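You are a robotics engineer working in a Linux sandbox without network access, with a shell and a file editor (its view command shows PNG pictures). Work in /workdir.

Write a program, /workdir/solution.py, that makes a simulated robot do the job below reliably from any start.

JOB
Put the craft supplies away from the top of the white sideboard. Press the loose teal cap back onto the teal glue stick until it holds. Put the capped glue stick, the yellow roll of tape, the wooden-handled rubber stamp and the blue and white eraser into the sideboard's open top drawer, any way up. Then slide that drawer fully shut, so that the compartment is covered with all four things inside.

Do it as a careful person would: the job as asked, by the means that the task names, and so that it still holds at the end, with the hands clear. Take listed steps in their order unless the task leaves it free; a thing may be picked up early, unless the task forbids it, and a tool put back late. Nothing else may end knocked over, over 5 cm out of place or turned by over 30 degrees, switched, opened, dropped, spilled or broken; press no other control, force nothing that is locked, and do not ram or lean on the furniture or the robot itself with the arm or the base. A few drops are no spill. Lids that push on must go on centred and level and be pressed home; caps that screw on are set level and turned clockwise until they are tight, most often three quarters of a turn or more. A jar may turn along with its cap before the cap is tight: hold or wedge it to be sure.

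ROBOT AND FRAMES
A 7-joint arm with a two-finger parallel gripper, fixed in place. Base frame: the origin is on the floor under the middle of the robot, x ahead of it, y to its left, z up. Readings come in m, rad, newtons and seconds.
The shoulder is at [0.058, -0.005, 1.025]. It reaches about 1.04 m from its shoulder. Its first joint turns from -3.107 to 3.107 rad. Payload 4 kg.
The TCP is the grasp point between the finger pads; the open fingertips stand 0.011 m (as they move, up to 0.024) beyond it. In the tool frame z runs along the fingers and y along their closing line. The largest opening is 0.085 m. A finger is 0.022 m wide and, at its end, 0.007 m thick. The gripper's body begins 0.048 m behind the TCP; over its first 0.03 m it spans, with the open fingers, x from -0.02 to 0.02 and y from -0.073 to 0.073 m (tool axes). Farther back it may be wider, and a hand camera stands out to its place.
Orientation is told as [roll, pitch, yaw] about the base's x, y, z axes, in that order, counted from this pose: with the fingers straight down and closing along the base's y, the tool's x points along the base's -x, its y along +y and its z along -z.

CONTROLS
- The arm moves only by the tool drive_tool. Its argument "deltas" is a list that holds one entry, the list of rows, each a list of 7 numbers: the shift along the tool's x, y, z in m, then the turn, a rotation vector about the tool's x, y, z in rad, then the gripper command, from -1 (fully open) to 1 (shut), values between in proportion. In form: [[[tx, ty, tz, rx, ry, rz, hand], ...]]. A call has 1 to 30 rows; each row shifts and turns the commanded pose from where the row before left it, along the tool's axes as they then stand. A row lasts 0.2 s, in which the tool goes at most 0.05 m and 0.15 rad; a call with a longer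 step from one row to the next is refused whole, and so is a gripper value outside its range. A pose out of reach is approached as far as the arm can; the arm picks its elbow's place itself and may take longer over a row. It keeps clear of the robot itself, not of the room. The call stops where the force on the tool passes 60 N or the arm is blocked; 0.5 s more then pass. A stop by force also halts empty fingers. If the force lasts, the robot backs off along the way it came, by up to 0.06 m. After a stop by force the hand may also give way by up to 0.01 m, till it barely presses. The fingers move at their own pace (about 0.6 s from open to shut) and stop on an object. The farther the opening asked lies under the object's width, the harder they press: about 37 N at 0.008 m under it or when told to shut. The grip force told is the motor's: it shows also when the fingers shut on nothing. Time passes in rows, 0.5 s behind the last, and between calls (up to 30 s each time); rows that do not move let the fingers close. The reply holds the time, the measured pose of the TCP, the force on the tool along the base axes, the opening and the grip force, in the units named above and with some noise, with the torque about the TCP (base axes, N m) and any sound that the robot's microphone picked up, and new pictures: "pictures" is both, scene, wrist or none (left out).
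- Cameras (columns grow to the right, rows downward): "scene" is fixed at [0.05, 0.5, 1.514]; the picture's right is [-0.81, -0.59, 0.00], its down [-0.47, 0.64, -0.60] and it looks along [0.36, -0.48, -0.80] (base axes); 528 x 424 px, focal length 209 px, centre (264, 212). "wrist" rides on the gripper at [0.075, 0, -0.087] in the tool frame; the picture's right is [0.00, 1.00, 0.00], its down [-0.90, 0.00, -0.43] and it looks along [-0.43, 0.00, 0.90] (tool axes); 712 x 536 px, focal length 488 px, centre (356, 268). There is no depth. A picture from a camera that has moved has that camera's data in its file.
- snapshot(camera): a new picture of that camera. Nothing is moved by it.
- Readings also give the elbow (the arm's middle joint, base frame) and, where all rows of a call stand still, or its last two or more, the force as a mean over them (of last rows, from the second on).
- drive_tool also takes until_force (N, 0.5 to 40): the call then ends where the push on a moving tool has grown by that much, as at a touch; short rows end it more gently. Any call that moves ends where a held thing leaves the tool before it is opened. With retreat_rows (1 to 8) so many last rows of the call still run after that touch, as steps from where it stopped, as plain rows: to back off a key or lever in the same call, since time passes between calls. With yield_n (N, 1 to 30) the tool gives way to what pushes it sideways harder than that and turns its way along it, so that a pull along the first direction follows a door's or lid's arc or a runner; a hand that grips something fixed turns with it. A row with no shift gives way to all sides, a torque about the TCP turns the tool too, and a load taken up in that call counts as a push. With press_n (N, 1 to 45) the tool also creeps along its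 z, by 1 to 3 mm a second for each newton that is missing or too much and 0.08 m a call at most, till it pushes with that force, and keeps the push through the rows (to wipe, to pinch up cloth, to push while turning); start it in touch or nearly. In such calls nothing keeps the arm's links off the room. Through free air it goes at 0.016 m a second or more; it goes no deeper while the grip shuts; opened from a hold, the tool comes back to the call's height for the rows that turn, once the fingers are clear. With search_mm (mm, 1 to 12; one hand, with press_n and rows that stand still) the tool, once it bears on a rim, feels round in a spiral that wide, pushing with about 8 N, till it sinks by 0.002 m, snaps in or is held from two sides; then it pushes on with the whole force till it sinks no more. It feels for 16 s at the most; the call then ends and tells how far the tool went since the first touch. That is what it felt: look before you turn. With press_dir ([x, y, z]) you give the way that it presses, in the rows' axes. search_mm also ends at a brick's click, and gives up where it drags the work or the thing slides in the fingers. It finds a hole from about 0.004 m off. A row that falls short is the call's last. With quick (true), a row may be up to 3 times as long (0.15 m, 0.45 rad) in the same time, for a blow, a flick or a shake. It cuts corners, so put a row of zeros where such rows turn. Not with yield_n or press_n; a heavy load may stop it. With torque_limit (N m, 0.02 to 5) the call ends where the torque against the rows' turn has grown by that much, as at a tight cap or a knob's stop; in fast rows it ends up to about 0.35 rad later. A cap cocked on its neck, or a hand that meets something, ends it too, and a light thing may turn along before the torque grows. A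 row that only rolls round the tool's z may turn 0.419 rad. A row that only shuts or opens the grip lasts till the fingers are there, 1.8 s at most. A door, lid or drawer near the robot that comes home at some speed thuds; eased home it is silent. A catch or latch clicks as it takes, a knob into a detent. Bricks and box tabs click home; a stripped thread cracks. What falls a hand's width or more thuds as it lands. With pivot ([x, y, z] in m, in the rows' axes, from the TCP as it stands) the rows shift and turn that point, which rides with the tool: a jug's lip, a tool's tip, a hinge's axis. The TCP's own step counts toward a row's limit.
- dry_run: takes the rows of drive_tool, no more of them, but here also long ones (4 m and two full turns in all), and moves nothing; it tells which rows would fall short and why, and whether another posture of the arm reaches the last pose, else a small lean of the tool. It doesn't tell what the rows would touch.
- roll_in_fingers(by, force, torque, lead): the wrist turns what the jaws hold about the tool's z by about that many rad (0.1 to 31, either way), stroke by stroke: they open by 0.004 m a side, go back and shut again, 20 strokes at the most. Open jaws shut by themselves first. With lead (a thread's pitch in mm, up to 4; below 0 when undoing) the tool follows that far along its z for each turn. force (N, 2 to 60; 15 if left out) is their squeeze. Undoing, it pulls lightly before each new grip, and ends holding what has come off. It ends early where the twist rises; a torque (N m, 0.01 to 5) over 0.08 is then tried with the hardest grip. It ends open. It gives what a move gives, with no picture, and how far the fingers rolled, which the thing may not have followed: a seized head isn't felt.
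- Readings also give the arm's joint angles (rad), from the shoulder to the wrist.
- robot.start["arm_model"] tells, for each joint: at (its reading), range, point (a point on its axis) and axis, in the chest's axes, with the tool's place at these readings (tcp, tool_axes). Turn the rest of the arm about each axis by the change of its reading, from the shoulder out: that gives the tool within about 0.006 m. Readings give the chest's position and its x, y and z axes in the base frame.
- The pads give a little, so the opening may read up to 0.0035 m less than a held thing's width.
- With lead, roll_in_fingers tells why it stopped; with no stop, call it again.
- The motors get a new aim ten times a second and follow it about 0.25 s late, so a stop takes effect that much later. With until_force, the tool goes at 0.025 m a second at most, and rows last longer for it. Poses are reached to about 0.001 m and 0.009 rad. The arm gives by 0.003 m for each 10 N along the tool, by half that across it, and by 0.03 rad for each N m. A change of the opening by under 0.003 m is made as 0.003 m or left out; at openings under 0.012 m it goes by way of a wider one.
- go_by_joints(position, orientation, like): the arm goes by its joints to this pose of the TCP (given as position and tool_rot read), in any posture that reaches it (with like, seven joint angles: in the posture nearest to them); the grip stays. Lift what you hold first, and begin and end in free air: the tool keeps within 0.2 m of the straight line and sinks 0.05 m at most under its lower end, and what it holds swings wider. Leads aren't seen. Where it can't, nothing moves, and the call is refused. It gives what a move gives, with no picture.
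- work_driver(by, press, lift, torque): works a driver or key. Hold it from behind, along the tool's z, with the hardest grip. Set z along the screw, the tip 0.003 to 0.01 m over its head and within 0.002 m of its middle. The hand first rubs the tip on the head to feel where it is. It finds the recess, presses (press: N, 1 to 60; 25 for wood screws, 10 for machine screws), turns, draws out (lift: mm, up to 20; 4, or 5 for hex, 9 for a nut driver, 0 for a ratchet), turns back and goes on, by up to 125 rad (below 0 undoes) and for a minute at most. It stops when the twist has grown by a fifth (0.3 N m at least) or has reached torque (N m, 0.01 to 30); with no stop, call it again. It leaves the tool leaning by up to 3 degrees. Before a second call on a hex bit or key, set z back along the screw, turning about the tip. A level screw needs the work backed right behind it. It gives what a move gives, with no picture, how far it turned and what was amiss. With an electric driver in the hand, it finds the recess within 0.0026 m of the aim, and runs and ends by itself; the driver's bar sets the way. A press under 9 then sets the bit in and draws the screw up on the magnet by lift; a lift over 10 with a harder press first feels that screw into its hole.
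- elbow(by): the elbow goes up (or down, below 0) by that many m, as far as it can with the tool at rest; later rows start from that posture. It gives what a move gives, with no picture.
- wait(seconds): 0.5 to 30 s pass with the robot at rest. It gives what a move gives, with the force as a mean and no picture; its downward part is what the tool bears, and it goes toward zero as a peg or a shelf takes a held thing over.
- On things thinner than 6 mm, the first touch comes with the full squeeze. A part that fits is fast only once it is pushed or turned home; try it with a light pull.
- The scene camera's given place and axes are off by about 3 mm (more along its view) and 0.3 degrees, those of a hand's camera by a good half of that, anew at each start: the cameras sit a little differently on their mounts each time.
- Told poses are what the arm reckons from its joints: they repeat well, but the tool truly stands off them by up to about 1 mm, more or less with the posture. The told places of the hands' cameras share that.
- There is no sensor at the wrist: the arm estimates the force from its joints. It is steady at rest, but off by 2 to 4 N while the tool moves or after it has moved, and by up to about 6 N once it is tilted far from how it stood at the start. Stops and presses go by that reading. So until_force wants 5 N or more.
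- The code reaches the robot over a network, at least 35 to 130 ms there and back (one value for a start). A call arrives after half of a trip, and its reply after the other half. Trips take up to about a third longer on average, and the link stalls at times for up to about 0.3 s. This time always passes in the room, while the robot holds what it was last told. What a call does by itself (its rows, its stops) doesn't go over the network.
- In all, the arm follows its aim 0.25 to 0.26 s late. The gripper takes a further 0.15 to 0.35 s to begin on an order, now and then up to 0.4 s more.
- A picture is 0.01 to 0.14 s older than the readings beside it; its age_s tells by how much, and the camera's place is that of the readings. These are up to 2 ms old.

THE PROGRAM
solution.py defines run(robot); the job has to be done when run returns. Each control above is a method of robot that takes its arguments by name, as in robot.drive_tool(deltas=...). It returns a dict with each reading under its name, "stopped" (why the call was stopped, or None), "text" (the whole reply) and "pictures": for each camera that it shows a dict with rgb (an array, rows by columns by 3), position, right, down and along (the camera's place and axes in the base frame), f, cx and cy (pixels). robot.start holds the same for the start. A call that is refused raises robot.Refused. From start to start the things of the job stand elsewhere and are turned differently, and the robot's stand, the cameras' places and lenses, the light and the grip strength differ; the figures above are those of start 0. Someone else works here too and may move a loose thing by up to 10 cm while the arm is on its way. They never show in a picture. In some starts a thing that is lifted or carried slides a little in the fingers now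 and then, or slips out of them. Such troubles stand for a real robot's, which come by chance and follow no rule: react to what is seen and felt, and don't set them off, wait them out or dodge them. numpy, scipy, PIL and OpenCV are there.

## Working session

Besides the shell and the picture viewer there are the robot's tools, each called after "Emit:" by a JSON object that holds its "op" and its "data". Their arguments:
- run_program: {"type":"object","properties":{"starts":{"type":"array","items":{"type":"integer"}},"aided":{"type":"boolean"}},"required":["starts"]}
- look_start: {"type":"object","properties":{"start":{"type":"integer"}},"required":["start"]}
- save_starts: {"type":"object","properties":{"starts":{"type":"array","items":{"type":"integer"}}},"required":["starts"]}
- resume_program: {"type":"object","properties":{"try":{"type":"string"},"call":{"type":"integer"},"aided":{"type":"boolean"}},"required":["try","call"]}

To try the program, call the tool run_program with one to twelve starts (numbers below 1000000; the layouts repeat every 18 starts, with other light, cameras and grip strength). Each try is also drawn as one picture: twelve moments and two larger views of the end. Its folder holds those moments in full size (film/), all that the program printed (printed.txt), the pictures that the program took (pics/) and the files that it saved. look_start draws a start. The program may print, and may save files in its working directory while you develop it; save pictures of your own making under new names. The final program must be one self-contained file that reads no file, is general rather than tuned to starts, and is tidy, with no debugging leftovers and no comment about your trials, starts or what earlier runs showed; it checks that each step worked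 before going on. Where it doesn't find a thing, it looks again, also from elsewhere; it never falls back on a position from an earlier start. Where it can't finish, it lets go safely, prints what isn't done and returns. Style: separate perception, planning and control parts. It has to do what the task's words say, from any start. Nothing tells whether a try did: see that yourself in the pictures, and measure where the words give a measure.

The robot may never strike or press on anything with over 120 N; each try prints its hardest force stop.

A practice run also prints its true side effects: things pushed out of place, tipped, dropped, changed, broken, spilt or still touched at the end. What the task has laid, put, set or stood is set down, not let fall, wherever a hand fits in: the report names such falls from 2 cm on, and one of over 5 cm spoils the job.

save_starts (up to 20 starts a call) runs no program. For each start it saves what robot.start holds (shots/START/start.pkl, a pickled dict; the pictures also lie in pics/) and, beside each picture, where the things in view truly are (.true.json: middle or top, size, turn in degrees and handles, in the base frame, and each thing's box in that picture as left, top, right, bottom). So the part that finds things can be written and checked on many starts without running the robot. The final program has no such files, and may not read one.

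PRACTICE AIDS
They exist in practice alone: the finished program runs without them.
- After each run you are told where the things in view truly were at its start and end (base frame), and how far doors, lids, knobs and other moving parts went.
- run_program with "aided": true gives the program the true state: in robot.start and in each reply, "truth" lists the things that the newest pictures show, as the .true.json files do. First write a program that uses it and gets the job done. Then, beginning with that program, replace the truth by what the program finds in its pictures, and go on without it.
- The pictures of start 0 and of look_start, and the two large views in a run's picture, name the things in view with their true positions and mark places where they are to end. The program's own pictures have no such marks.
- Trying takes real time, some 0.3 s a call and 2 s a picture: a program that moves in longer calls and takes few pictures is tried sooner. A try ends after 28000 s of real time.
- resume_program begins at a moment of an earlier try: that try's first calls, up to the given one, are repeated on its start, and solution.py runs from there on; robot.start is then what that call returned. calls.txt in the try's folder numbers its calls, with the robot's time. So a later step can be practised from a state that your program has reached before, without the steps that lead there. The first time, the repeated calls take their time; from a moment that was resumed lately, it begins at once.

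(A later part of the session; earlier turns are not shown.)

Emit:
{"op": "run_program", "data": {"starts": [200,201,202,203,204,205,206,207,208,209,210,211]}}

```text
start 200: the program ran to its end; ended at 216 s after 91 calls; force stops 0; side effects: none; picture: runs/063_start200/film.png
truly, at the start (base frame, m): glue stick middle [0.686, 0.237, 0.842], turned -101.0 degrees; washi tape roll middle [0.897, 0.041, 0.807], turned -6.0 degrees; top sideboard drawer inside top [0.58, 0.27, 0.576], turned -90.0 degrees; rubber stamp middle [0.81, -0.151, 0.839], turned 100.0 degrees; eraser middle [0.722, 0.092, 0.806], turned 46.0 degrees; top sideboard drawer middle [0.518, 0.27, 0.628], slid to 0.28 (shut 0.0, open 0.348); sponge middle [0.728, -0.11, 0.816]
truly, at the end (base frame, m): top sideboard drawer middle [0.798, 0.27, 0.628], slid to -0.0 (shut 0.0, open 0.348); kitchen scale tare button middle [0.712, 0.392, 0.819], slid to -0.0 (shut 0.0, open 0.002); kitchen scale middle [0.798, 0.447, 0.809], turned -90.0 degrees; measuring jug middle [0.968, 0.237, 0.872], turned -60.0 degrees
truly, parts that move: top sideboard drawer slides from 0 (shut) to 348 (open) mm: 280 at the start, -0 to 280 on the way, -0 at the end; kitchen scale tare button slides from 0 (shut) to 2 (open) mm: -0 at the start, -0 to -0 on the way, -0 at the end; book press crank turns from 0 (shut) to 2520 (open) degrees: 0.1 at the start, 0.1 to 0.1 on the way, 0.1 at the end; book press platen slides from 0 (shut) to 56 (open) mm: 0 at the start, 0 to 0 on the way, 0 at the end; Advent journal cover turns from 0 (shut) to 175 (open) degrees: -0 at the start, -0 to -0 on the way, -0 at the end; middle sideboard drawer slides from 0 (shut) to 348 (open) mm: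 0 at the start, 0 to 0 on the way, 0 at the end; left sideboard door turns from 0 (shut) to 108 (open) degrees: 0 at the start, 0 to 0 on the way, 0 at the end
All done.

start 201: the program ran to its end; ended at 305 s after 115 calls; force stops 0; side effects: none; picture: runs/063_start201/film.png
truly, at the start (base frame, m): glue stick middle [0.63, 0.351, 0.842], turned -23.0 degrees; washi tape roll middle [0.77, 0.376, 0.807], turned -82.0 degrees; top sideboard drawer inside top [0.53, 0.42, 0.576], turned -90.0 degrees; rubber stamp middle [0.694, 0.161, 0.839], turned -135.0 degrees; eraser middle [0.893, 0.21, 0.806], turned 80.0 degrees; top sideboard drawer middle [0.468, 0.42, 0.628], slid to 0.28 (shut 0.0, open 0.348)
truly, at the end (base frame, m): top sideboard drawer middle [0.748, 0.42, 0.628], slid to -0.0 (shut 0.0, open 0.348); kitchen scale tare button middle [0.691, 0.635, 0.819], slid to -0.0 (shut 0.0, open 0.002); kitchen scale middle [0.777, 0.69, 0.809], turned -90.0 degrees; measuring jug middle [0.946, 0.48, 0.872], turned -60.0 degrees; art brush middle [0.951, 0.293, 0.924], turned 94.0 degrees
truly, parts that move: top sideboard drawer slides from 0 (shut) to 348 (open) mm: 280 at the start, -0 to 280 on the way, -0 at the end; kitchen scale tare button slides from 0 (shut) to 2 (open) mm: -0 at the start, -0 to -0 on the way, -0 at the end; Advent journal cover turns from 0 (shut) to 175 (open) degrees: -0 at the start, -0 to -0 on the way, -0 at the end; middle sideboard drawer slides from 0 (shut) to 348 (open) mm: 0 at the start, 0 to 0 on the way, 0 at the end
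Trying again: the eraser slipped out of the fingers.
All done.

start 202: the program ran to its end; ended at 239 s after 90 calls; force stops 0; side effects: none; picture: runs/063_start202/film.png
truly, at the start (base frame, m): glue stick middle [0.769, -0.139, 0.842], turned -13.0 degrees; washi tape roll middle [0.676, -0.243, 0.807], turned 78.0 degrees; top sideboard drawer inside top [0.601, -0.148, 0.576], turned -135.0 degrees; rubber stamp middle [0.583, -0.355, 0.839], turned -110.0 degrees; eraser middle [0.611, -0.536, 0.806], turned 173.0 degrees; top sideboard drawer middle [0.557, -0.105, 0.628], slid to 0.28 (shut 0.0, open 0.348)
truly, at the end (base frame, m): top sideboard drawer middle [0.756, -0.303, 0.628], slid to -0.0 (shut 0.0, open 0.348); kitchen scale middle [0.976, -0.141, 0.809], turned -135.0 degrees; sponge middle [0.437, -0.522, 0.816]; measuring jug middle [0.948, -0.41, 0.872], turned -105.0 degrees
truly, parts that move: top sideboard drawer slides from 0 (shut) to 348 (open) mm: 280 at the start, -0 to 280 on the way, -0 at the end; kitchen scale tare button slides from 0 (shut) to 2 (open) mm: -0 at the start, -0 to -0 on the way, -0 at the end; Advent journal cover turns from 0 (shut) to 175 (open) degrees: -0 at the start, -0 to -0 on the way, -0 at the end; right sideboard door turns from 0 (shut) to 108 (open) degrees: 0 at the start, 0 to 0 on the way, 0 at the end
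All done.

start 203: the program ran to its end; ended at 249 s after 92 calls; force stops 0; side effects: none; picture: runs/063_start203/film.png
truly, at the start (base frame, m): glue stick middle [0.382, 0.624, 0.842], turned 138.0 degrees; washi tape roll middle [0.434, 0.604, 0.807], turned -31.0 degrees; rubber stamp middle [0.477, 0.472, 0.839], turned -92.0 degrees; eraser middle [0.436, 0.682, 0.806], turned -56.0 degrees; top sideboard drawer middle [0.176, 0.487, 0.628], slid to 0.28 (shut 0.0, open 0.348); glue stick cap middle [0.39, 0.572, 0.812], turned 45.0 degrees; sponge middle [0.593, 0.366, 0.816]
truly, at the end (base frame, m): top sideboard drawer middle [0.374, 0.685, 0.628], slid to -0.0 (shut 0.0, open 0.348); kitchen scale tare button middle [0.211, 0.725, 0.819], slid to -0.0 (shut 0.0, open 0.002); kitchen scale middle [0.233, 0.825, 0.809], turned -45.0 degrees; measuring jug middle [0.501, 0.797, 0.872], turned -15.0 degrees; sponge middle [0.593, 0.366, 0.816]
truly, parts that move: top sideboard drawer slides from 0 (shut) to 348 (open) mm: 280 at the start, -0 to 280 on the way, -0 at the end; kitchen scale tare button slides from 0 (shut) to 2 (open) mm: -0 at the start, -0 to -0 on the way, -0 at the end; book press crank turns from 0 (shut) to 2520 (open) degrees: 0.1 at the start, 0.1 to 0.1 on the way, 0.1 at the end; Advent journal cover turns from 0 (shut) to 175 (open) degrees: -0 at the start, -0 to -0 on the way, -0 at the end; middle sideboard drawer slides from 0 (shut) to 348 (open) mm: 0 at the start, 0 to 0 on the way, 0 at the end; left sideboard door turns from 0 (shut) to 108 (open) degrees: 0 at the start, 0 to 0 on the way, 0 at the end
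All done.

start 204: the program ran to its end; ended at 273 s after 110 calls; force stops 0; side effects: none; picture: runs/063_start204/film.png
truly, at the start (base frame, m): glue stick middle [0.401, 0.614, 0.842], turned 151.0 degrees; washi tape roll middle [0.41, 0.694, 0.807], turned -119.0 degrees; top sideboard drawer inside top [0.219, 0.53, 0.576], turned -45.0 degrees; rubber stamp middle [0.581, 0.494, 0.839], turned -38.0 degrees; eraser middle [0.689, 0.29, 0.806], turned 13.0 degrees; top sideboard drawer middle [0.176, 0.487, 0.628], slid to 0.28 (shut 0.0, open 0.348); sponge middle [0.593, 0.366, 0.816]
truly, at the end (base frame, m): top sideboard drawer middle [0.374, 0.685, 0.628], slid to -0.0 (shut 0.0, open 0.348); kitchen scale tare button middle [0.254, 0.682, 0.819], slid to -0.0 (shut 0.0, open 0.002); kitchen scale middle [0.276, 0.782, 0.809], turned -45.0 degrees; measuring jug middle [0.545, 0.754, 0.872], turned -15.0 degrees; sponge middle [0.593, 0.366, 0.816]
truly, parts that move: top sideboard drawer slides from 0 (shut) to 348 (open) mm: 280 at the start, -0 to 280 on the way, -0 at the end; kitchen scale tare button slides from 0 (shut) to 2 (open) mm: -0 at the start, -0 to -0 on the way, -0 at the end; water mister trigger turns from 0 (shut) to 20 (open) degrees: -0 at the start, -0 to -0 on the way, -0 at the end; book press platen slides from 0 (shut) to 56 (open) mm: 0 at the start, 0 to 0 on the way, 0 at the end; Advent journal cover turns from 0 (shut) to 175 (open) degrees: -0 at the start, -0 to -0 on the way, -0 at the end
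Trying again: the tape slipped out of the fingers.
All done.

start 205: the program ran to its end; ended at 233 s after 89 calls; force stops 0; side effects: none; picture: runs/063_start205/film.png
truly, at the start (base frame, m): glue stick middle [0.443, 0.526, 0.842], turned 44.0 degrees; top sideboard drawer inside top [0.431, 0.388, 0.576], turned -45.0 degrees; rubber stamp middle [0.841, 0.319, 0.839], turned 99.0 degrees; eraser middle [0.563, 0.373, 0.806], turned 60.0 degrees; top sideboard drawer middle [0.388, 0.345, 0.628], slid to 0.28 (shut 0.0, open 0.348)
truly, at the end (base frame, m): top sideboard drawer middle [0.586, 0.543, 0.628], slid to -0.0 (shut 0.0, open 0.348); kitchen scale tare button middle [0.415, 0.676, 0.819], slid to -0.0 (shut 0.0, open 0.002); kitchen scale middle [0.436, 0.776, 0.809], turned -45.0 degrees
truly, parts that move: top sideboard drawer slides from 0 (shut) to 348 (open) mm: 280 at the start, -0 to 280 on the way, -0 at the end; kitchen scale tare button slides from 0 (shut) to 2 (open) mm: -0 at the start, -0 to -0 on the way, -0 at the end; Advent journal cover turns from 0 (shut) to 175 (open) degrees: -0 at the start, -0 to -0 on the way, -0 at the end; middle sideboard drawer slides from 0 (shut) to 348 (open) mm: 0 at the start, 0 to 0 on the way, 0 at the end; left sideboard door turns from 0 (shut) to 108 (open) degrees: 0 at the start, 0 to 0 on the way, 0 at the end; right sideboard door turns from 0 (shut) to 108 (open) degrees: 0 at the start, 0 to 0 on the way, 0 at the end
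All done.

start 206: the program ran to its end; ended at 236 s after 92 calls; force stops 0; side effects: none; picture: runs/063_start206/film.png
truly, at the start (base frame, m): glue stick middle [0.708, 0.09, 0.842], turned -98.0 degrees; washi tape roll middle [0.838, 0.114, 0.807], turned 87.0 degrees; top sideboard drawer inside top [0.58, 0.07, 0.576], turned -90.0 degrees; rubber stamp middle [0.903, -0.07, 0.839], turned 84.0 degrees; eraser middle [0.742, -0.1, 0.806], turned 109.0 degrees; top sideboard drawer middle [0.518, 0.07, 0.628], slid to 0.28 (shut 0.0, open 0.348)
truly, at the end (base frame, m): top sideboard drawer middle [0.798, 0.07, 0.628], slid to -0.0 (shut 0.0, open 0.348); kitchen scale tare button middle [0.712, 0.369, 0.819], slid to -0.0 (shut 0.0, open 0.002); kitchen scale middle [0.798, 0.424, 0.809], turned -90.0 degrees; measuring jug middle [0.968, 0.214, 0.872], turned -60.0 degrees; art brush middle [0.972, 0.027, 0.924], turned 94.0 degrees
truly, parts that move: top sideboard drawer slides from 0 (shut) to 348 (open) mm: 280 at the start, -0 to 280 on the way, -0 at the end; kitchen scale tare button slides from 0 (shut) to 2 (open) mm: -0 at the start, -0 to -0 on the way, -0 at the end; Advent journal cover turns from 0 (shut) to 175 (open) degrees: -0 at the start, -0 to -0 on the way, -0 at the end; water mister trigger turns from 0 (shut) to 20 (open) degrees: -0 at the start, -0 to -0 on the way, -0 at the end; middle sideboard drawer slides from 0 (shut) to 348 (open) mm: 0 at the start, 0 to 0 on the way, 0 at the end; right sideboard door turns from 0 (shut) to 108 (open) degrees: 0 at the start, 0 to 0 on the way, 0 at the end
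All done.

start 207: the program ran to its end; ended at 233 s after 91 calls; force stops 0; side effects: none; picture: runs/063_start207/film.png
truly, at the start (base frame, m): glue stick middle [0.706, 0.202, 0.842], turned 42.0 degrees; washi tape roll middle [0.764, 0.2, 0.807], turned 17.0 degrees; top sideboard drawer inside top [0.58, 0.17, 0.576], turned -90.0 degrees; rubber stamp middle [0.792, 0.043, 0.839], turned 97.0 degrees; eraser middle [0.878, -0.087, 0.806], turned -151.0 degrees; top sideboard drawer middle [0.518, 0.17, 0.628], slid to 0.28 (shut 0.0, open 0.348)
truly, at the end (base frame, m): top sideboard drawer middle [0.798, 0.17, 0.628], slid to -0.0 (shut 0.0, open 0.348); kitchen scale tare button middle [0.666, 0.385, 0.819], slid to -0.0 (shut 0.0, open 0.002); kitchen scale middle [0.752, 0.44, 0.809], turned -90.0 degrees; measuring jug middle [0.921, 0.23, 0.872], turned -60.0 degrees; water mister middle [0.962, 0.44, 0.912], turned -90.0 degrees; tall glass middle [0.94, 0.028, 0.875], turned 0.0 degrees; art brush middle [0.954, 0.045, 0.926], turned 50.0 degrees
truly, parts that move: top sideboard drawer slides from 0 (shut) to 348 (open) mm: 280 at the start, -0 to 280 on the way, -0 at the end; kitchen scale tare button slides from 0 (shut) to 2 (open) mm: -0 at the start, -0 to -0 on the way, -0 at the end; book press crank turns from 0 (shut) to 2520 (open) degrees: 0.1 at the start, 0.1 to 0.1 on the way, 0.1 at the end; Advent journal cover turns from 0 (shut) to 175 (open) degrees: -0 at the start, -0 to -0 on the way, -0 at the end; middle sideboard drawer slides from 0 (shut) to 348 (open) mm: 0 at the start, 0 to 0 on the way, 0 at the end
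All done.

start 208: the program ran to its end; ended at 220 s after 88 calls; force stops 0; side effects: none; picture: runs/063_start208/film.png
truly, at the start (base frame, m): glue stick middle [0.071, 0.83, 0.842], turned -101.0 degrees; washi tape roll middle [0.067, 0.664, 0.807], turned 62.0 degrees; top sideboard drawer inside top [0.13, 0.58, 0.576], turned 0.0 degrees; rubber stamp middle [0.284, 0.756, 0.839], turned 107.0 degrees; eraser middle [0.243, 0.679, 0.806], turned -40.0 degrees; top sideboard drawer middle [0.13, 0.518, 0.628], slid to 0.28 (shut 0.0, open 0.348)
truly, at the end (base frame, m): top sideboard drawer middle [0.13, 0.798, 0.628], slid to -0.0 (shut 0.0, open 0.348); sponge middle [0.51, 0.728, 0.816]; tall glass middle [0.211, 0.986, 0.875], turned 90.0 degrees
truly, parts that move: top sideboard drawer slides from 0 (shut) to 348 (open) mm: 280 at the start, -0 to 280 on the way, -0 at the end; kitchen scale tare button slides from 0 (shut) to 2 (open) mm: -0 at the start, -0 to -0 on the way, -0 at the end; Advent journal cover turns from 0 (shut) to 175 (open) degrees: -0 at the start, -0 to -0 on the way, -0 at the end; middle sideboard drawer slides from 0 (shut) to 348 (open) mm: 0 at the start, 0 to 0 on the way, 0 at the end; right sideboard door turns from 0 (shut) to 108 (open) degrees: 0 at the start, 0 to 0 on the way, 0 at the end
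All done.

start 209: the program ran to its end; ended at 229 s after 89 calls; force stops 0; side effects: none; picture: runs/063_start209/film.png
truly, at the start (base frame, m): glue stick middle [0.822, 0.006, 0.842], turned -35.0 degrees; washi tape roll middle [0.737, -0.074, 0.807], turned 36.0 degrees; top sideboard drawer inside top [0.58, -0.18, 0.576], turned -90.0 degrees; rubber stamp middle [0.67, -0.364, 0.839], turned 8.0 degrees; eraser middle [0.721, -0.211, 0.806], turned -64.0 degrees; top sideboard drawer middle [0.518, -0.18, 0.628], slid to 0.28 (shut 0.0, open 0.348)
truly, at the end (base frame, m): top sideboard drawer middle [0.798, -0.18, 0.628], slid to -0.0 (shut 0.0, open 0.348); sponge middle [0.728, -0.56, 0.816]; art brush middle [0.972, -0.241, 0.924], turned 94.0 degrees; art brush middle [0.983, -0.234, 0.926], turned 98.0 degrees; tall glass middle [0.986, -0.256, 0.875], turned 0.0 degrees; art brush middle [1.0, -0.239, 0.926], turned 50.0 degrees; art brush middle [1.006, -0.25, 0.926], turned 18.0 degrees
truly, parts that move: top sideboard drawer slides from 0 (shut) to 348 (open) mm: 280 at the start, -0 to 280 on the way, -0 at the end; kitchen scale tare button slides from 0 (shut) to 2 (open) mm: -0 at the start, -0 to -0 on the way, -0 at the end; Advent journal cover turns from 0 (shut) to 175 (open) degrees: -0 at the start, -0 to -0 on the way, -0 at the end; book press crank turns from 0 (shut) to 2520 (open) degrees: 0.1 at the start, 0.1 to 0.1 on the way, 0.1 at the end; book press platen slides from 0 (shut) to 56 (open) mm: 0 at the start, 0 to 0 on the way, 0 at the end; middle sideboard drawer slides from 0 (shut) to 348 (open) mm: 0 at the start, 0 to 0 on the way, 0 at the end; left sideboard door turns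 from 0 (shut) to 108 (open) degrees: 0 at the start, 0 to 0 on the way, 0 at the end
All done.

start 210: the program ran to its end; ended at 236 s after 91 calls; force stops 0; side effects: none; picture: runs/063_start210/film.png
truly, at the start (base frame, m): glue stick middle [0.26, -0.658, 0.842], turned 30.0 degrees; washi tape roll middle [0.465, -0.471, 0.807], turned -179.0 degrees; top sideboard drawer inside top [0.282, -0.537, 0.576], turned -135.0 degrees; rubber stamp middle [0.479, -0.632, 0.839], turned 44.0 degrees; top sideboard drawer middle [0.239, -0.494, 0.628], slid to 0.28 (shut 0.0, open 0.348)
truly, at the end (base frame, m): top sideboard drawer middle [0.437, -0.692, 0.628], slid to -0.0 (shut 0.0, open 0.348); kitchen scale middle [0.651, -0.524, 0.809], turned -135.0 degrees; sponge middle [0.119, -0.911, 0.816]; measuring jug middle [0.623, -0.793, 0.872], turned -105.0 degrees
truly, parts that move: top sideboard drawer slides from 0 (shut) to 348 (open) mm: 280 at the start, -0 to 280 on the way, -0 at the end; kitchen scale tare button slides from 0 (shut) to 2 (open) mm: -0 at the start, -0 to -0 on the way, -0 at the end; Advent journal cover turns from 0 (shut) to 175 (open) degrees: -0 at the start, -0 to -0 on the way, -0 at the end; middle sideboard drawer slides from 0 (shut) to 348 (open) mm: 0 at the start, 0 to 0 on the way, 0 at the end; book press crank turns from 0 (shut) to 2520 (open) degrees: 0.1 at the start, 0.1 to 0.1 on the way, 0.1 at the end; book press platen slides from 0 (shut) to 56 (open) mm: 0 at the start, 0 to 0 on the way, 0 at the end; left sideboard door turns from 0 (shut) to 108 (open) degrees: 0 at the start, 0 to 0 on the way, 0 at the end
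All done.

start 211: the program ran to its end; ended at 249 s after 91 calls; force stops 0; side effects: none; picture: runs/063_start211/film.png
truly, at the start (base frame, m): glue stick middle [0.62, 0.428, 0.842], turned -42.0 degrees; washi tape roll middle [0.76, 0.264, 0.807], turned -24.0 degrees; top sideboard drawer inside top [0.502, 0.318, 0.576], turned -45.0 degrees; rubber stamp middle [0.73, 0.373, 0.839], turned 143.0 degrees; eraser middle [0.839, 0.301, 0.806], turned -31.0 degrees; top sideboard drawer middle [0.458, 0.274, 0.628], slid to 0.28 (shut 0.0, open 0.348)
truly, at the end (base frame, m): top sideboard drawer middle [0.657, 0.472, 0.628], slid to -0.0 (shut 0.0, open 0.348); sponge middle [0.875, 0.154, 0.816]; kitchen scale middle [0.569, 0.56, 0.809], turned -45.0 degrees; measuring jug middle [0.838, 0.531, 0.872], turned -15.0 degrees; tall glass middle [0.993, 0.401, 0.875], turned 45.0 degrees; Advent journal cover middle [1.039, 0.287, 0.819], turned to -0.0 degrees (shut 0.0, open 175.0); Advent journal middle [1.038, 0.289, 0.81], turned -45.0 degrees
truly, parts that move: top sideboard drawer slides from 0 (shut) to 348 (open) mm: 280 at the start, -0 to 280 on the way, -0 at the end; kitchen scale tare button slides from 0 (shut) to 2 (open) mm: -0 at the start, -0 to -0 on the way, -0 at the end; book press crank turns from 0 (shut) to 2520 (open) degrees: 0.1 at the start, 0.1 to 0.1 on the way, 0.1 at the end; book press platen slides from 0 (shut) to 56 (open) mm: 0 at the start, 0 to 0 on the way, 0 at the end; Advent journal cover turns from 0 (shut) to 175 (open) degrees: -0 at the start, -0 to -0 on the way, -0 at the end; middle sideboard drawer slides from 0 (shut) to 348 (open) mm: 0 at the start, 0 to 0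 on the way, 0 at the end; right sideboard door turns from 0 (shut) to 108 (open) degrees: 0 at the start, 0 to 0 on the way, 0 at the end; left sideboard door turns from 0 (shut) to 108 (open) degrees: 0 at the start, 0 to 0 on the way, 0 at the end
All done.
```

```bash
cd /workdir && cat last.py && python last.py 063; ls -la v/*.png | sort -k6,8 | tail -3
```

```text
import sys,glob,cv2,numpy as np
ims=[]
for d in sorted(glob.glob(f'runs/{sys.argv[1]}_start*')):
    im=cv2.imread(sorted(glob.glob(d+'/pics/*_wrist.png'))[int(sys.argv[2]) if len(sys.argv)>2 else -2]).astype(np.float32)
    im=np.clip(im*235/np.percentile(im,97),0,255).astype(np.uint8)[20:440,96:616]
    im=cv2.resize(im,None,fx=.75,fy=.75,interpolation=cv2.INTER_AREA); cv2.putText(im,d.split('start')[1],(4,18),0,.6,(0,0,255),2); ims.append(im)
ims+=[ims[0]*0]*(-len(ims)%4)
cv2.imwrite('v/a.png',np.vstack([np.hstack(ims[i:i+4]) for i in range(0,len(ims),4)]))
-rw-r--r-- 1 agent agent 2161371 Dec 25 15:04 v/wrist.png
-rw-r--r-- 1 agent agent 2134676 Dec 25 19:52 v/b.png
-rw-r--r-- 1 agent agent 2177640 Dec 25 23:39 v/a.png
```

View /workdir/v/a.png

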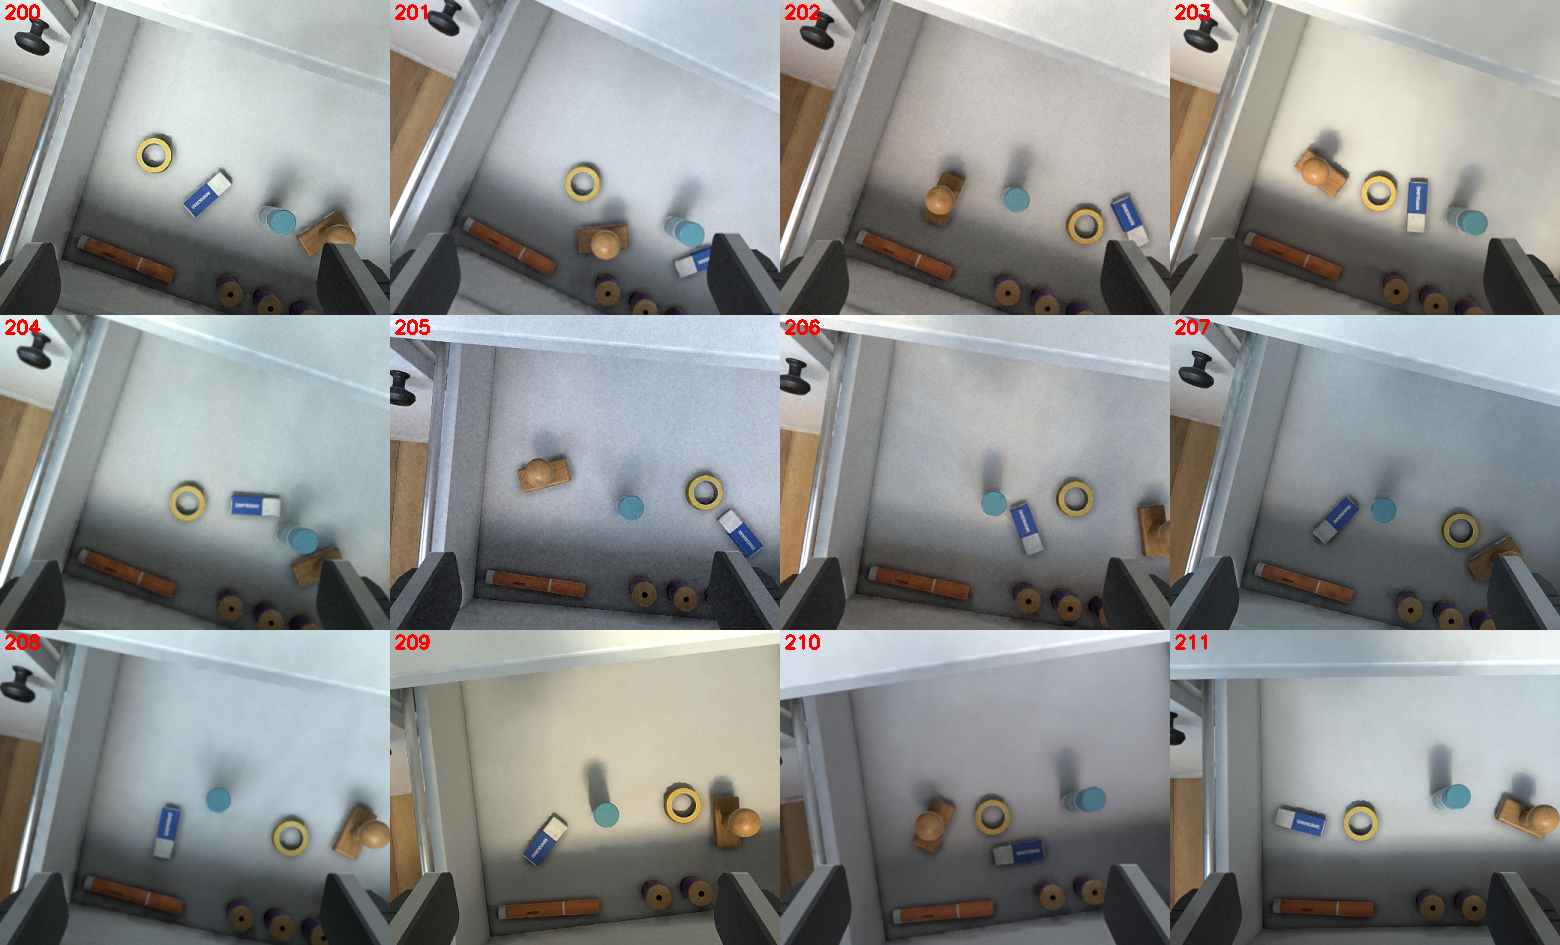

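Emit:
{"op": "run_program", "data": {"starts": [212,213,214,215,216,217,218,219,220,221,222,223]}}

```text
start 212: the program ran to its end; ended at 239 s after 93 calls; force stops 0; side effects: none; picture: runs/064_start212/film.png
truly, at the start (base frame, m): glue stick middle [0.695, 0.17, 0.842], turned -30.0 degrees; washi tape roll middle [0.694, 0.237, 0.807], turned 23.0 degrees; top sideboard drawer inside top [0.58, 0.27, 0.576], turned -90.0 degrees; rubber stamp middle [0.83, 0.116, 0.839], turned 83.0 degrees; eraser middle [0.774, -0.009, 0.806], turned 75.0 degrees; top sideboard drawer middle [0.518, 0.27, 0.628], slid to 0.28 (shut 0.0, open 0.348); sponge middle [0.728, -0.11, 0.816]
truly, at the end (base frame, m): top sideboard drawer middle [0.798, 0.27, 0.628], slid to -0.0 (shut 0.0, open 0.348); kitchen scale tare button middle [0.712, 0.357, 0.819], slid to -0.0 (shut 0.0, open 0.002); kitchen scale middle [0.798, 0.412, 0.809], turned -90.0 degrees; measuring jug middle [0.968, 0.201, 0.872], turned -60.0 degrees; sponge middle [0.728, -0.11, 0.816]
truly, parts that move: top sideboard drawer slides from 0 (shut) to 348 (open) mm: 280 at the start, -0 to 280 on the way, -0 at the end; kitchen scale tare button slides from 0 (shut) to 2 (open) mm: -0 at the start, -0 to -0 on the way, -0 at the end; book press crank turns from 0 (shut) to 2520 (open) degrees: 0.1 at the start, 0.1 to 0.1 on the way, 0.1 at the end; water mister trigger turns from 0 (shut) to 20 (open) degrees: -0 at the start, -0 to -0 on the way, -0 at the end; book press platen slides from 0 (shut) to 56 (open) mm: 0 at the start, 0 to 0 on the way, 0 at the end; Advent journal cover turns from 0 (shut) to 175 (open) degrees: -0 at the start, -0 to -0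 on the way, -0 at the end; middle sideboard drawer slides from 0 (shut) to 348 (open) mm: 0 at the start, 0 to 0 on the way, 0 at the end; left sideboard door turns from 0 (shut) to 108 (open) degrees: 0 at the start, 0 to 0 on the way, 0 at the end
All done.

start 213: the program ran to its end; ended at 232 s after 90 calls; force stops 0; side effects: none; picture: runs/064_start213/film.png
truly, at the start (base frame, m): glue stick middle [0.271, -0.683, 0.842], turned -91.0 degrees; washi tape roll middle [0.334, -0.608, 0.807], turned 69.0 degrees; top sideboard drawer inside top [0.32, -0.53, 0.576], turned 180.0 degrees; rubber stamp middle [0.151, -0.741, 0.839], turned -55.0 degrees; eraser middle [0.035, -0.85, 0.806], turned -26.0 degrees; top sideboard drawer middle [0.32, -0.468, 0.628], slid to 0.28 (shut 0.0, open 0.348)
truly, at the end (base frame, m): top sideboard drawer middle [0.32, -0.748, 0.628], slid to -0.0 (shut 0.0, open 0.348); kitchen scale tare button middle [0.413, -0.662, 0.819], slid to -0.0 (shut 0.0, open 0.002); kitchen scale middle [0.468, -0.748, 0.809], turned 180.0 degrees; sponge middle [-0.06, -0.678, 0.816]
truly, parts that move: top sideboard drawer slides from 0 (shut) to 348 (open) mm: 280 at the start, -0 to 280 on the way, -0 at the end; kitchen scale tare button slides from 0 (shut) to 2 (open) mm: -0 at the start, -0 to -0 on the way, -0 at the end; book press crank turns from 0 (shut) to 2520 (open) degrees: 0.1 at the start, 0.1 to 0.1 on the way, 0.1 at the end; book press platen slides from 0 (shut) to 56 (open) mm: 0 at the start, 0 to 0 on the way, 0 at the end; Advent journal cover turns from 0 (shut) to 175 (open) degrees: -0 at the start, -0 to -0 on the way, -0 at the end; left sideboard door turns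 from 0 (shut) to 108 (open) degrees: 0 at the start, 0 to 0 on the way, 0 at the end
All done.

start 214: the program ran to its end; ended at 245 s after 95 calls; force stops 0; side effects: none; picture: runs/064_start214/film.png
truly, at the start (base frame, m): glue stick middle [0.807, 0.119, 0.842], turned 118.0 degrees; washi tape roll middle [0.784, 0.202, 0.807], turned -48.0 degrees; top sideboard drawer inside top [0.58, 0.07, 0.576], turned -90.0 degrees; rubber stamp middle [0.672, 0.019, 0.839], turned 180.0 degrees; eraser middle [0.808, -0.076, 0.806], turned -132.0 degrees; top sideboard drawer middle [0.518, 0.07, 0.628], slid to 0.28 (shut 0.0, open 0.348)
truly, at the end (base frame, m): top sideboard drawer middle [0.798, 0.07, 0.628], slid to -0.0 (shut 0.0, open 0.348); kitchen scale tare button middle [0.768, 0.285, 0.819], slid to -0.0 (shut 0.0, open 0.002); kitchen scale middle [0.854, 0.34, 0.809], turned -90.0 degrees
truly, parts that move: top sideboard drawer slides from 0 (shut) to 348 (open) mm: 280 at the start, -0 to 280 on the way, -0 at the end; kitchen scale tare button slides from 0 (shut) to 2 (open) mm: -0 at the start, -0 to -0 on the way, -0 at the end; Advent journal cover turns from 0 (shut) to 175 (open) degrees: -0 at the start, -0 to -0 on the way, -0 at the end; water mister trigger turns from 0 (shut) to 20 (open) degrees: -0 at the start, -0 to -0 on the way, -0 at the end; middle sideboard drawer slides from 0 (shut) to 348 (open) mm: 0 at the start, 0 to 0 on the way, 0 at the end; book press platen slides from 0 (shut) to 56 (open) mm: 0 at the start, 0 to 0 on the way, 0 at the end; right sideboard door turns from 0 (shut) to 108 (open) degrees: 0 at the start, 0 to 0 on the way, 0 at the end
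All done.

start 215: the program ran to its end; ended at 275 s after 110 calls; force stops 0; side effects: none; picture: runs/064_start215/film.png
truly, at the start (base frame, m): glue stick middle [0.203, -0.696, 0.842], turned -122.0 degrees; washi tape roll middle [0.279, -0.775, 0.807], turned -92.0 degrees; top sideboard drawer inside top [0.27, -0.58, 0.576], turned 180.0 degrees; rubber stamp middle [0.099, -0.679, 0.839], turned 92.0 degrees; top sideboard drawer middle [0.27, -0.518, 0.628], slid to 0.28 (shut 0.0, open 0.348)
truly, at the end (base frame, m): top sideboard drawer middle [0.27, -0.798, 0.628], slid to -0.0 (shut 0.0, open 0.348); kitchen scale tare button middle [0.377, -0.712, 0.819], slid to -0.0 (shut 0.0, open 0.002); kitchen scale middle [0.432, -0.798, 0.809], turned 180.0 degrees; measuring jug middle [0.221, -0.968, 0.872], turned -150.0 degrees
truly, parts that move: top sideboard drawer slides from 0 (shut) to 348 (open) mm: 280 at the start, -0 to 280 on the way, -0 at the end; kitchen scale tare button slides from 0 (shut) to 2 (open) mm: -0 at the start, -0 to -0 on the way, -0 at the end; book press crank turns from 0 (shut) to 2520 (open) degrees: 0.1 at the start, 0.1 to 0.1 on the way, 0.1 at the end; book press platen slides from 0 (shut) to 56 (open) mm: 0 at the start, 0 to 0 on the way, 0 at the end; Advent journal cover turns from 0 (shut) to 175 (open) degrees: -0 at the start, -0 to -0 on the way, -0 at the end
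All done.

start 216: the program ran to its end; ended at 253 s after 92 calls; force stops 0; side effects: none; picture: runs/064_start216/film.png
truly, at the start (base frame, m): glue stick middle [0.823, 0.212, 0.842], turned 88.0 degrees; washi tape roll middle [0.767, 0.284, 0.807], turned -105.0 degrees; top sideboard drawer inside top [0.58, 0.27, 0.576], turned -90.0 degrees; rubber stamp middle [0.798, 0.094, 0.839], turned 67.0 degrees; top sideboard drawer middle [0.518, 0.27, 0.628], slid to 0.28 (shut 0.0, open 0.348); glue stick cap middle [0.73, 0.207, 0.812], turned 0.0 degrees; kitchen scale tare button middle [0.712, 0.442, 0.819], slid to -0.0 (shut 0.0, open 0.002)
truly, at the end (base frame, m): top sideboard drawer middle [0.798, 0.27, 0.628], slid to -0.0 (shut 0.0, open 0.348); kitchen scale tare button middle [0.712, 0.442, 0.819], slid to -0.0 (shut 0.0, open 0.002); kitchen scale middle [0.798, 0.497, 0.809], turned -90.0 degrees; measuring jug middle [0.968, 0.287, 0.872], turned -60.0 degrees; sponge middle [0.728, -0.11, 0.816]; art brush middle [0.972, 0.101, 0.924], turned 94.0 degrees
truly, parts that move: top sideboard drawer slides from 0 (shut) to 348 (open) mm: 280 at the start, -0 to 280 on the way, -0 at the end; kitchen scale tare button slides from 0 (shut) to 2 (open) mm: -0 at the start, -0 to -0 on the way, -0 at the end; water mister trigger turns from 0 (shut) to 20 (open) degrees: -0 at the start, -0 to -0 on the way, -0 at the end; book press crank turns from 0 (shut) to 2520 (open) degrees: 0.1 at the start, 0.1 to 0.1 on the way, 0.1 at the end; Advent journal cover turns from 0 (shut) to 175 (open) degrees: -0 at the start, -0 to -0 on the way, -0 at the end; middle sideboard drawer slides from 0 (shut) to 348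 (open) mm: 0 at the start, 0 to 0 on the way, 0 at the end; right sideboard door turns from 0 (shut) to 108 (open) degrees: 0 at the start, 0 to 0 on the way, 0 at the end; left sideboard door turns from 0 (shut) to 108 (open) degrees: 0 at the start, 0 to 0 on the way, 0 at the end
All done.

start 217: the program ran to its end; ended at 239 s after 92 calls; force stops 0; side effects: none; picture: runs/064_start217/film.png
truly, at the start (base frame, m): glue stick middle [0.349, 0.629, 0.842], turned -129.0 degrees; washi tape roll middle [0.436, 0.687, 0.807], turned -28.0 degrees; rubber stamp middle [0.475, 0.604, 0.839], turned -125.0 degrees; eraser middle [0.599, 0.667, 0.806], turned -18.0 degrees; top sideboard drawer middle [0.176, 0.557, 0.628], slid to 0.28 (shut 0.0, open 0.348); sponge middle [0.593, 0.437, 0.816]
truly, at the end (base frame, m): top sideboard drawer middle [0.374, 0.755, 0.628], slid to -0.0 (shut 0.0, open 0.348); sponge middle [0.593, 0.437, 0.816]; kitchen scale middle [0.253, 0.876, 0.809], turned -45.0 degrees; measuring jug middle [0.521, 0.848, 0.872], turned -15.0 degrees; tall glass middle [0.677, 0.718, 0.875], turned 45.0 degrees
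truly, parts that move: top sideboard drawer slides from 0 (shut) to 348 (open) mm: 280 at the start, -0 to 280 on the way, -0 at the end; kitchen scale tare button slides from 0 (shut) to 2 (open) mm: -0 at the start, -0 to -0 on the way, -0 at the end; book press crank turns from 0 (shut) to 2520 (open) degrees: 0.1 at the start, 0.1 to 0.1 on the way, 0.1 at the end; Advent journal cover turns from 0 (shut) to 175 (open) degrees: -0 at the start, -0 to -0 on the way, -0 at the end; middle sideboard drawer slides from 0 (shut) to 348 (open) mm: 0 at the start, 0 to 0 on the way, 0 at the end; left sideboard door turns from 0 (shut) to 108 (open) degrees: 0 at the start, 0 to 0 on the way, 0 at the end
All done.

start 218: the program ran to its end; ended at 275 s after 108 calls; force stops 0; side effects: none; picture: runs/064_start218/film.png
truly, at the start (base frame, m): glue stick middle [0.686, 0.237, 0.842], turned -101.0 degrees; washi tape roll middle [0.897, 0.041, 0.807], turned -6.0 degrees; top sideboard drawer inside top [0.58, 0.27, 0.576], turned -90.0 degrees; rubber stamp middle [0.81, -0.151, 0.839], turned 100.0 degrees; eraser middle [0.722, 0.092, 0.806], turned 46.0 degrees; top sideboard drawer middle [0.518, 0.27, 0.628], slid to 0.28 (shut 0.0, open 0.348)
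truly, at the end (base frame, m): top sideboard drawer middle [0.798, 0.27, 0.628], slid to -0.0 (shut 0.0, open 0.348); kitchen scale tare button middle [0.712, 0.392, 0.819], slid to -0.0 (shut 0.0, open 0.002); kitchen scale middle [0.798, 0.447, 0.809], turned -90.0 degrees; measuring jug middle [0.968, 0.237, 0.872], turned -60.0 degrees; sponge middle [0.728, -0.11, 0.816]
truly, parts that move: top sideboard drawer slides from 0 (shut) to 348 (open) mm: 280 at the start, -0 to 280 on the way, -0 at the end; kitchen scale tare button slides from 0 (shut) to 2 (open) mm: -0 at the start, -0 to -0 on the way, -0 at the end; book press crank turns from 0 (shut) to 2520 (open) degrees: 0.1 at the start, 0.1 to 0.1 on the way, 0.1 at the end; water mister trigger turns from 0 (shut) to 20 (open) degrees: -0 at the start, -0 to -0 on the way, -0 at the end; book press platen slides from 0 (shut) to 56 (open) mm: 0 at the start, 0 to 0 on the way, 0 at the end; Advent journal cover turns from 0 (shut) to 175 (open) degrees: -0 at the start, -0 to -0 on the way, -0 at the end; middle sideboard drawer slides from 0 (shut) to 348 (open) mm: 0 at the start, 0 to 0 on the way, 0 at the end; left sideboard door turns from 0 (shut) to 108 (open) degrees: 0 at the start, 0 to 0 on the way, 0 at the end
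Trying again: the stamp slipped out of the fingers.
All done.

start 219: the program ran to its end; ended at 228 s after 90 calls; force stops 0; side effects: none; picture: runs/064_start219/film.png
truly, at the start (base frame, m): glue stick middle [0.63, 0.351, 0.842], turned -23.0 degrees; washi tape roll middle [0.77, 0.376, 0.807], turned -82.0 degrees; top sideboard drawer inside top [0.53, 0.42, 0.576], turned -90.0 degrees; rubber stamp middle [0.694, 0.161, 0.839], turned -135.0 degrees; eraser middle [0.893, 0.21, 0.806], turned 80.0 degrees; top sideboard drawer middle [0.468, 0.42, 0.628], slid to 0.28 (shut 0.0, open 0.348)
truly, at the end (base frame, m): top sideboard drawer middle [0.748, 0.42, 0.628], slid to -0.0 (shut 0.0, open 0.348); kitchen scale tare button middle [0.691, 0.635, 0.819], slid to -0.0 (shut 0.0, open 0.002); kitchen scale middle [0.777, 0.69, 0.809], turned -90.0 degrees; sponge middle [0.678, 0.04, 0.816]; measuring jug middle [0.946, 0.48, 0.872], turned -60.0 degrees; art brush middle [0.951, 0.293, 0.924], turned 94.0 degrees
truly, parts that move: top sideboard drawer slides from 0 (shut) to 348 (open) mm: 280 at the start, -0 to 280 on the way, -0 at the end; kitchen scale tare button slides from 0 (shut) to 2 (open) mm: -0 at the start, -0 to -0 on the way, -0 at the end; Advent journal cover turns from 0 (shut) to 175 (open) degrees: -0 at the start, -0 to -0 on the way, -0 at the end; left sideboard door turns from 0 (shut) to 108 (open) degrees: 0 at the start, 0 to 0 on the way, 0 at the end
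All done.

start 220: the program ran to its end; ended at 266 s after 116 calls; force stops 0; side effects: none; picture: runs/064_start220/film.png
truly, at the start (base frame, m): glue stick middle [0.769, -0.139, 0.842], turned -13.0 degrees; washi tape roll middle [0.676, -0.243, 0.807], turned 78.0 degrees; top sideboard drawer inside top [0.601, -0.148, 0.576], turned -135.0 degrees; rubber stamp middle [0.583, -0.355, 0.839], turned -110.0 degrees; eraser middle [0.611, -0.536, 0.806], turned 173.0 degrees; top sideboard drawer middle [0.557, -0.105, 0.628], slid to 0.28 (shut 0.0, open 0.348); sponge middle [0.437, -0.522, 0.816]; glue stick cap middle [0.723, -0.298, 0.812], turned -45.0 degrees
truly, at the end (base frame, m): top sideboard drawer middle [0.756, -0.303, 0.628], slid to -0.0 (shut 0.0, open 0.348); kitchen scale middle [0.976, -0.141, 0.809], turned -135.0 degrees; sponge middle [0.437, -0.522, 0.816]; measuring jug middle [0.948, -0.41, 0.872], turned -105.0 degrees
truly, parts that move: top sideboard drawer slides from 0 (shut) to 348 (open) mm: 280 at the start, -0 to 280 on the way, -0 at the end; kitchen scale tare button slides from 0 (shut) to 2 (open) mm: -0 at the start, -0 to -0 on the way, -0 at the end; Advent journal cover turns from 0 (shut) to 175 (open) degrees: -0 at the start, -0 to -0 on the way, -0 at the end; right sideboard door turns from 0 (shut) to 108 (open) degrees: 0 at the start, 0 to 0 on the way, 0 at the end
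Trying again: the cap has shifted in the fingers.
All done.

start 221: the program ran to its end; ended at 252 s after 98 calls; force stops 0; side effects: none; picture: runs/064_start221/film.png
truly, at the start (base frame, m): glue stick middle [0.382, 0.624, 0.842], turned 138.0 degrees; washi tape roll middle [0.434, 0.604, 0.807], turned -31.0 degrees; top sideboard drawer inside top [0.219, 0.53, 0.576], turned -45.0 degrees; rubber stamp middle [0.477, 0.472, 0.839], turned -92.0 degrees; eraser middle [0.436, 0.682, 0.806], turned -56.0 degrees; top sideboard drawer middle [0.176, 0.487, 0.628], slid to 0.28 (shut 0.0, open 0.348); sponge middle [0.593, 0.366, 0.816]; glue stick cap middle [0.39, 0.572, 0.812], turned 45.0 degrees
truly, at the end (base frame, m): top sideboard drawer middle [0.374, 0.685, 0.628], slid to -0.0 (shut 0.0, open 0.348); kitchen scale tare button middle [0.211, 0.725, 0.819], slid to -0.0 (shut 0.0, open 0.002); kitchen scale middle [0.233, 0.825, 0.809], turned -45.0 degrees; measuring jug middle [0.501, 0.797, 0.872], turned -15.0 degrees; sponge middle [0.593, 0.366, 0.816]; art brush middle [0.637, 0.667, 0.924], turned 139.0 degrees
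truly, parts that move: top sideboard drawer slides from 0 (shut) to 348 (open) mm: 280 at the start, -0 to 280 on the way, -0 at the end; kitchen scale tare button slides from 0 (shut) to 2 (open) mm: -0 at the start, -0 to -0 on the way, -0 at the end; Advent journal cover turns from 0 (shut) to 175 (open) degrees: -0 at the start, -0 to -0 on the way, -0 at the end; middle sideboard drawer slides from 0 (shut) to 348 (open) mm: 0 at the start, 0 to 0 on the way, 0 at the end; left sideboard door turns from 0 (shut) to 108 (open) degrees: 0 at the start, 0 to 0 on the way, 0 at the end
All done.

start 222: the program ran to its end; ended at 274 s after 111 calls; force stops 0; side effects: none; picture: runs/064_start222/film.png
truly, at the start (base frame, m): glue stick middle [0.401, 0.614, 0.842], turned 151.0 degrees; washi tape roll middle [0.41, 0.694, 0.807], turned -119.0 degrees; top sideboard drawer inside top [0.219, 0.53, 0.576], turned -45.0 degrees; rubber stamp middle [0.581, 0.494, 0.839], turned -38.0 degrees; eraser middle [0.689, 0.29, 0.806], turned 13.0 degrees; top sideboard drawer middle [0.176, 0.487, 0.628], slid to 0.28 (shut 0.0, open 0.348); glue stick cap middle [0.433, 0.529, 0.812], turned 45.0 degrees
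truly, at the end (base frame, m): top sideboard drawer middle [0.374, 0.685, 0.628], slid to -0.0 (shut 0.0, open 0.348); kitchen scale tare button middle [0.254, 0.682, 0.819], slid to -0.0 (shut 0.0, open 0.002); kitchen scale middle [0.276, 0.782, 0.809], turned -45.0 degrees; measuring jug middle [0.545, 0.754, 0.872], turned -15.0 degrees; sponge middle [0.593, 0.366, 0.816]
truly, parts that move: top sideboard drawer slides from 0 (shut) to 348 (open) mm: 280 at the start, -0 to 280 on the way, -0 at the end; kitchen scale tare button slides from 0 (shut) to 2 (open) mm: -0 at the start, -0 to -0 on the way, -0 at the end; book press platen slides from 0 (shut) to 56 (open) mm: 0 at the start, 0 to 0 on the way, 0 at the end; Advent journal cover turns from 0 (shut) to 175 (open) degrees: -0 at the start, -0 to -0 on the way, -0 at the end; middle sideboard drawer slides from 0 (shut) to 348 (open) mm: 0 at the start, 0 to 0 on the way, 0 at the end; right sideboard door turns from 0 (shut) to 108 (open) degrees: 0 at the start, 0 to 0 on the way, 0 at the end; left sideboard door turns from 0 (shut) to 108 (open) degrees: 0 at the start, 0 to 0 on the way, 0 at the end
Trying again: the fingers did not close on the tape as they should.
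All done.

start 223: the program ran to its end; ended at 223 s after 89 calls; force stops 0; side effects: none; picture: runs/064_start223/film.png
truly, at the start (base frame, m): glue stick middle [0.443, 0.526, 0.842], turned 44.0 degrees; washi tape roll middle [0.53, 0.638, 0.807], turned 44.0 degrees; top sideboard drawer inside top [0.431, 0.389, 0.576], turned -45.0 degrees; rubber stamp middle [0.841, 0.319, 0.839], turned 99.0 degrees; eraser middle [0.563, 0.373, 0.806], turned 60.0 degrees; top sideboard drawer middle [0.388, 0.345, 0.628], slid to 0.28 (shut 0.0, open 0.348)
truly, at the end (base frame, m): top sideboard drawer middle [0.586, 0.543, 0.628], slid to -0.0 (shut 0.0, open 0.348); kitchen scale middle [0.436, 0.776, 0.809], turned -45.0 degrees
truly, parts that move: top sideboard drawer slides from 0 (shut) to 348 (open) mm: 280 at the start, -0 to 280 on the way, -0 at the end; kitchen scale tare button slides from 0 (shut) to 2 (open) mm: -0 at the start, -0 to -0 on the way, -0 at the end; Advent journal cover turns from 0 (shut) to 175 (open) degrees: -0 at the start, -0 to -0 on the way, -0 at the end; middle sideboard drawer slides from 0 (shut) to 348 (open) mm: 0 at the start, 0 to 0 on the way, 0 at the end; right sideboard door turns from 0 (shut) to 108 (open) degrees: 0 at the start, 0 to 0 on the way, 0 at the end
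All done.
```

```bash
cd /workdir && python last.py 064 && cp v/a.png v/b.png && python last.py 064 -1 && cmp solution.py final_v6.py && cmp solution.py runs/064_start223/solution.py && echo same
```

```text
same
```

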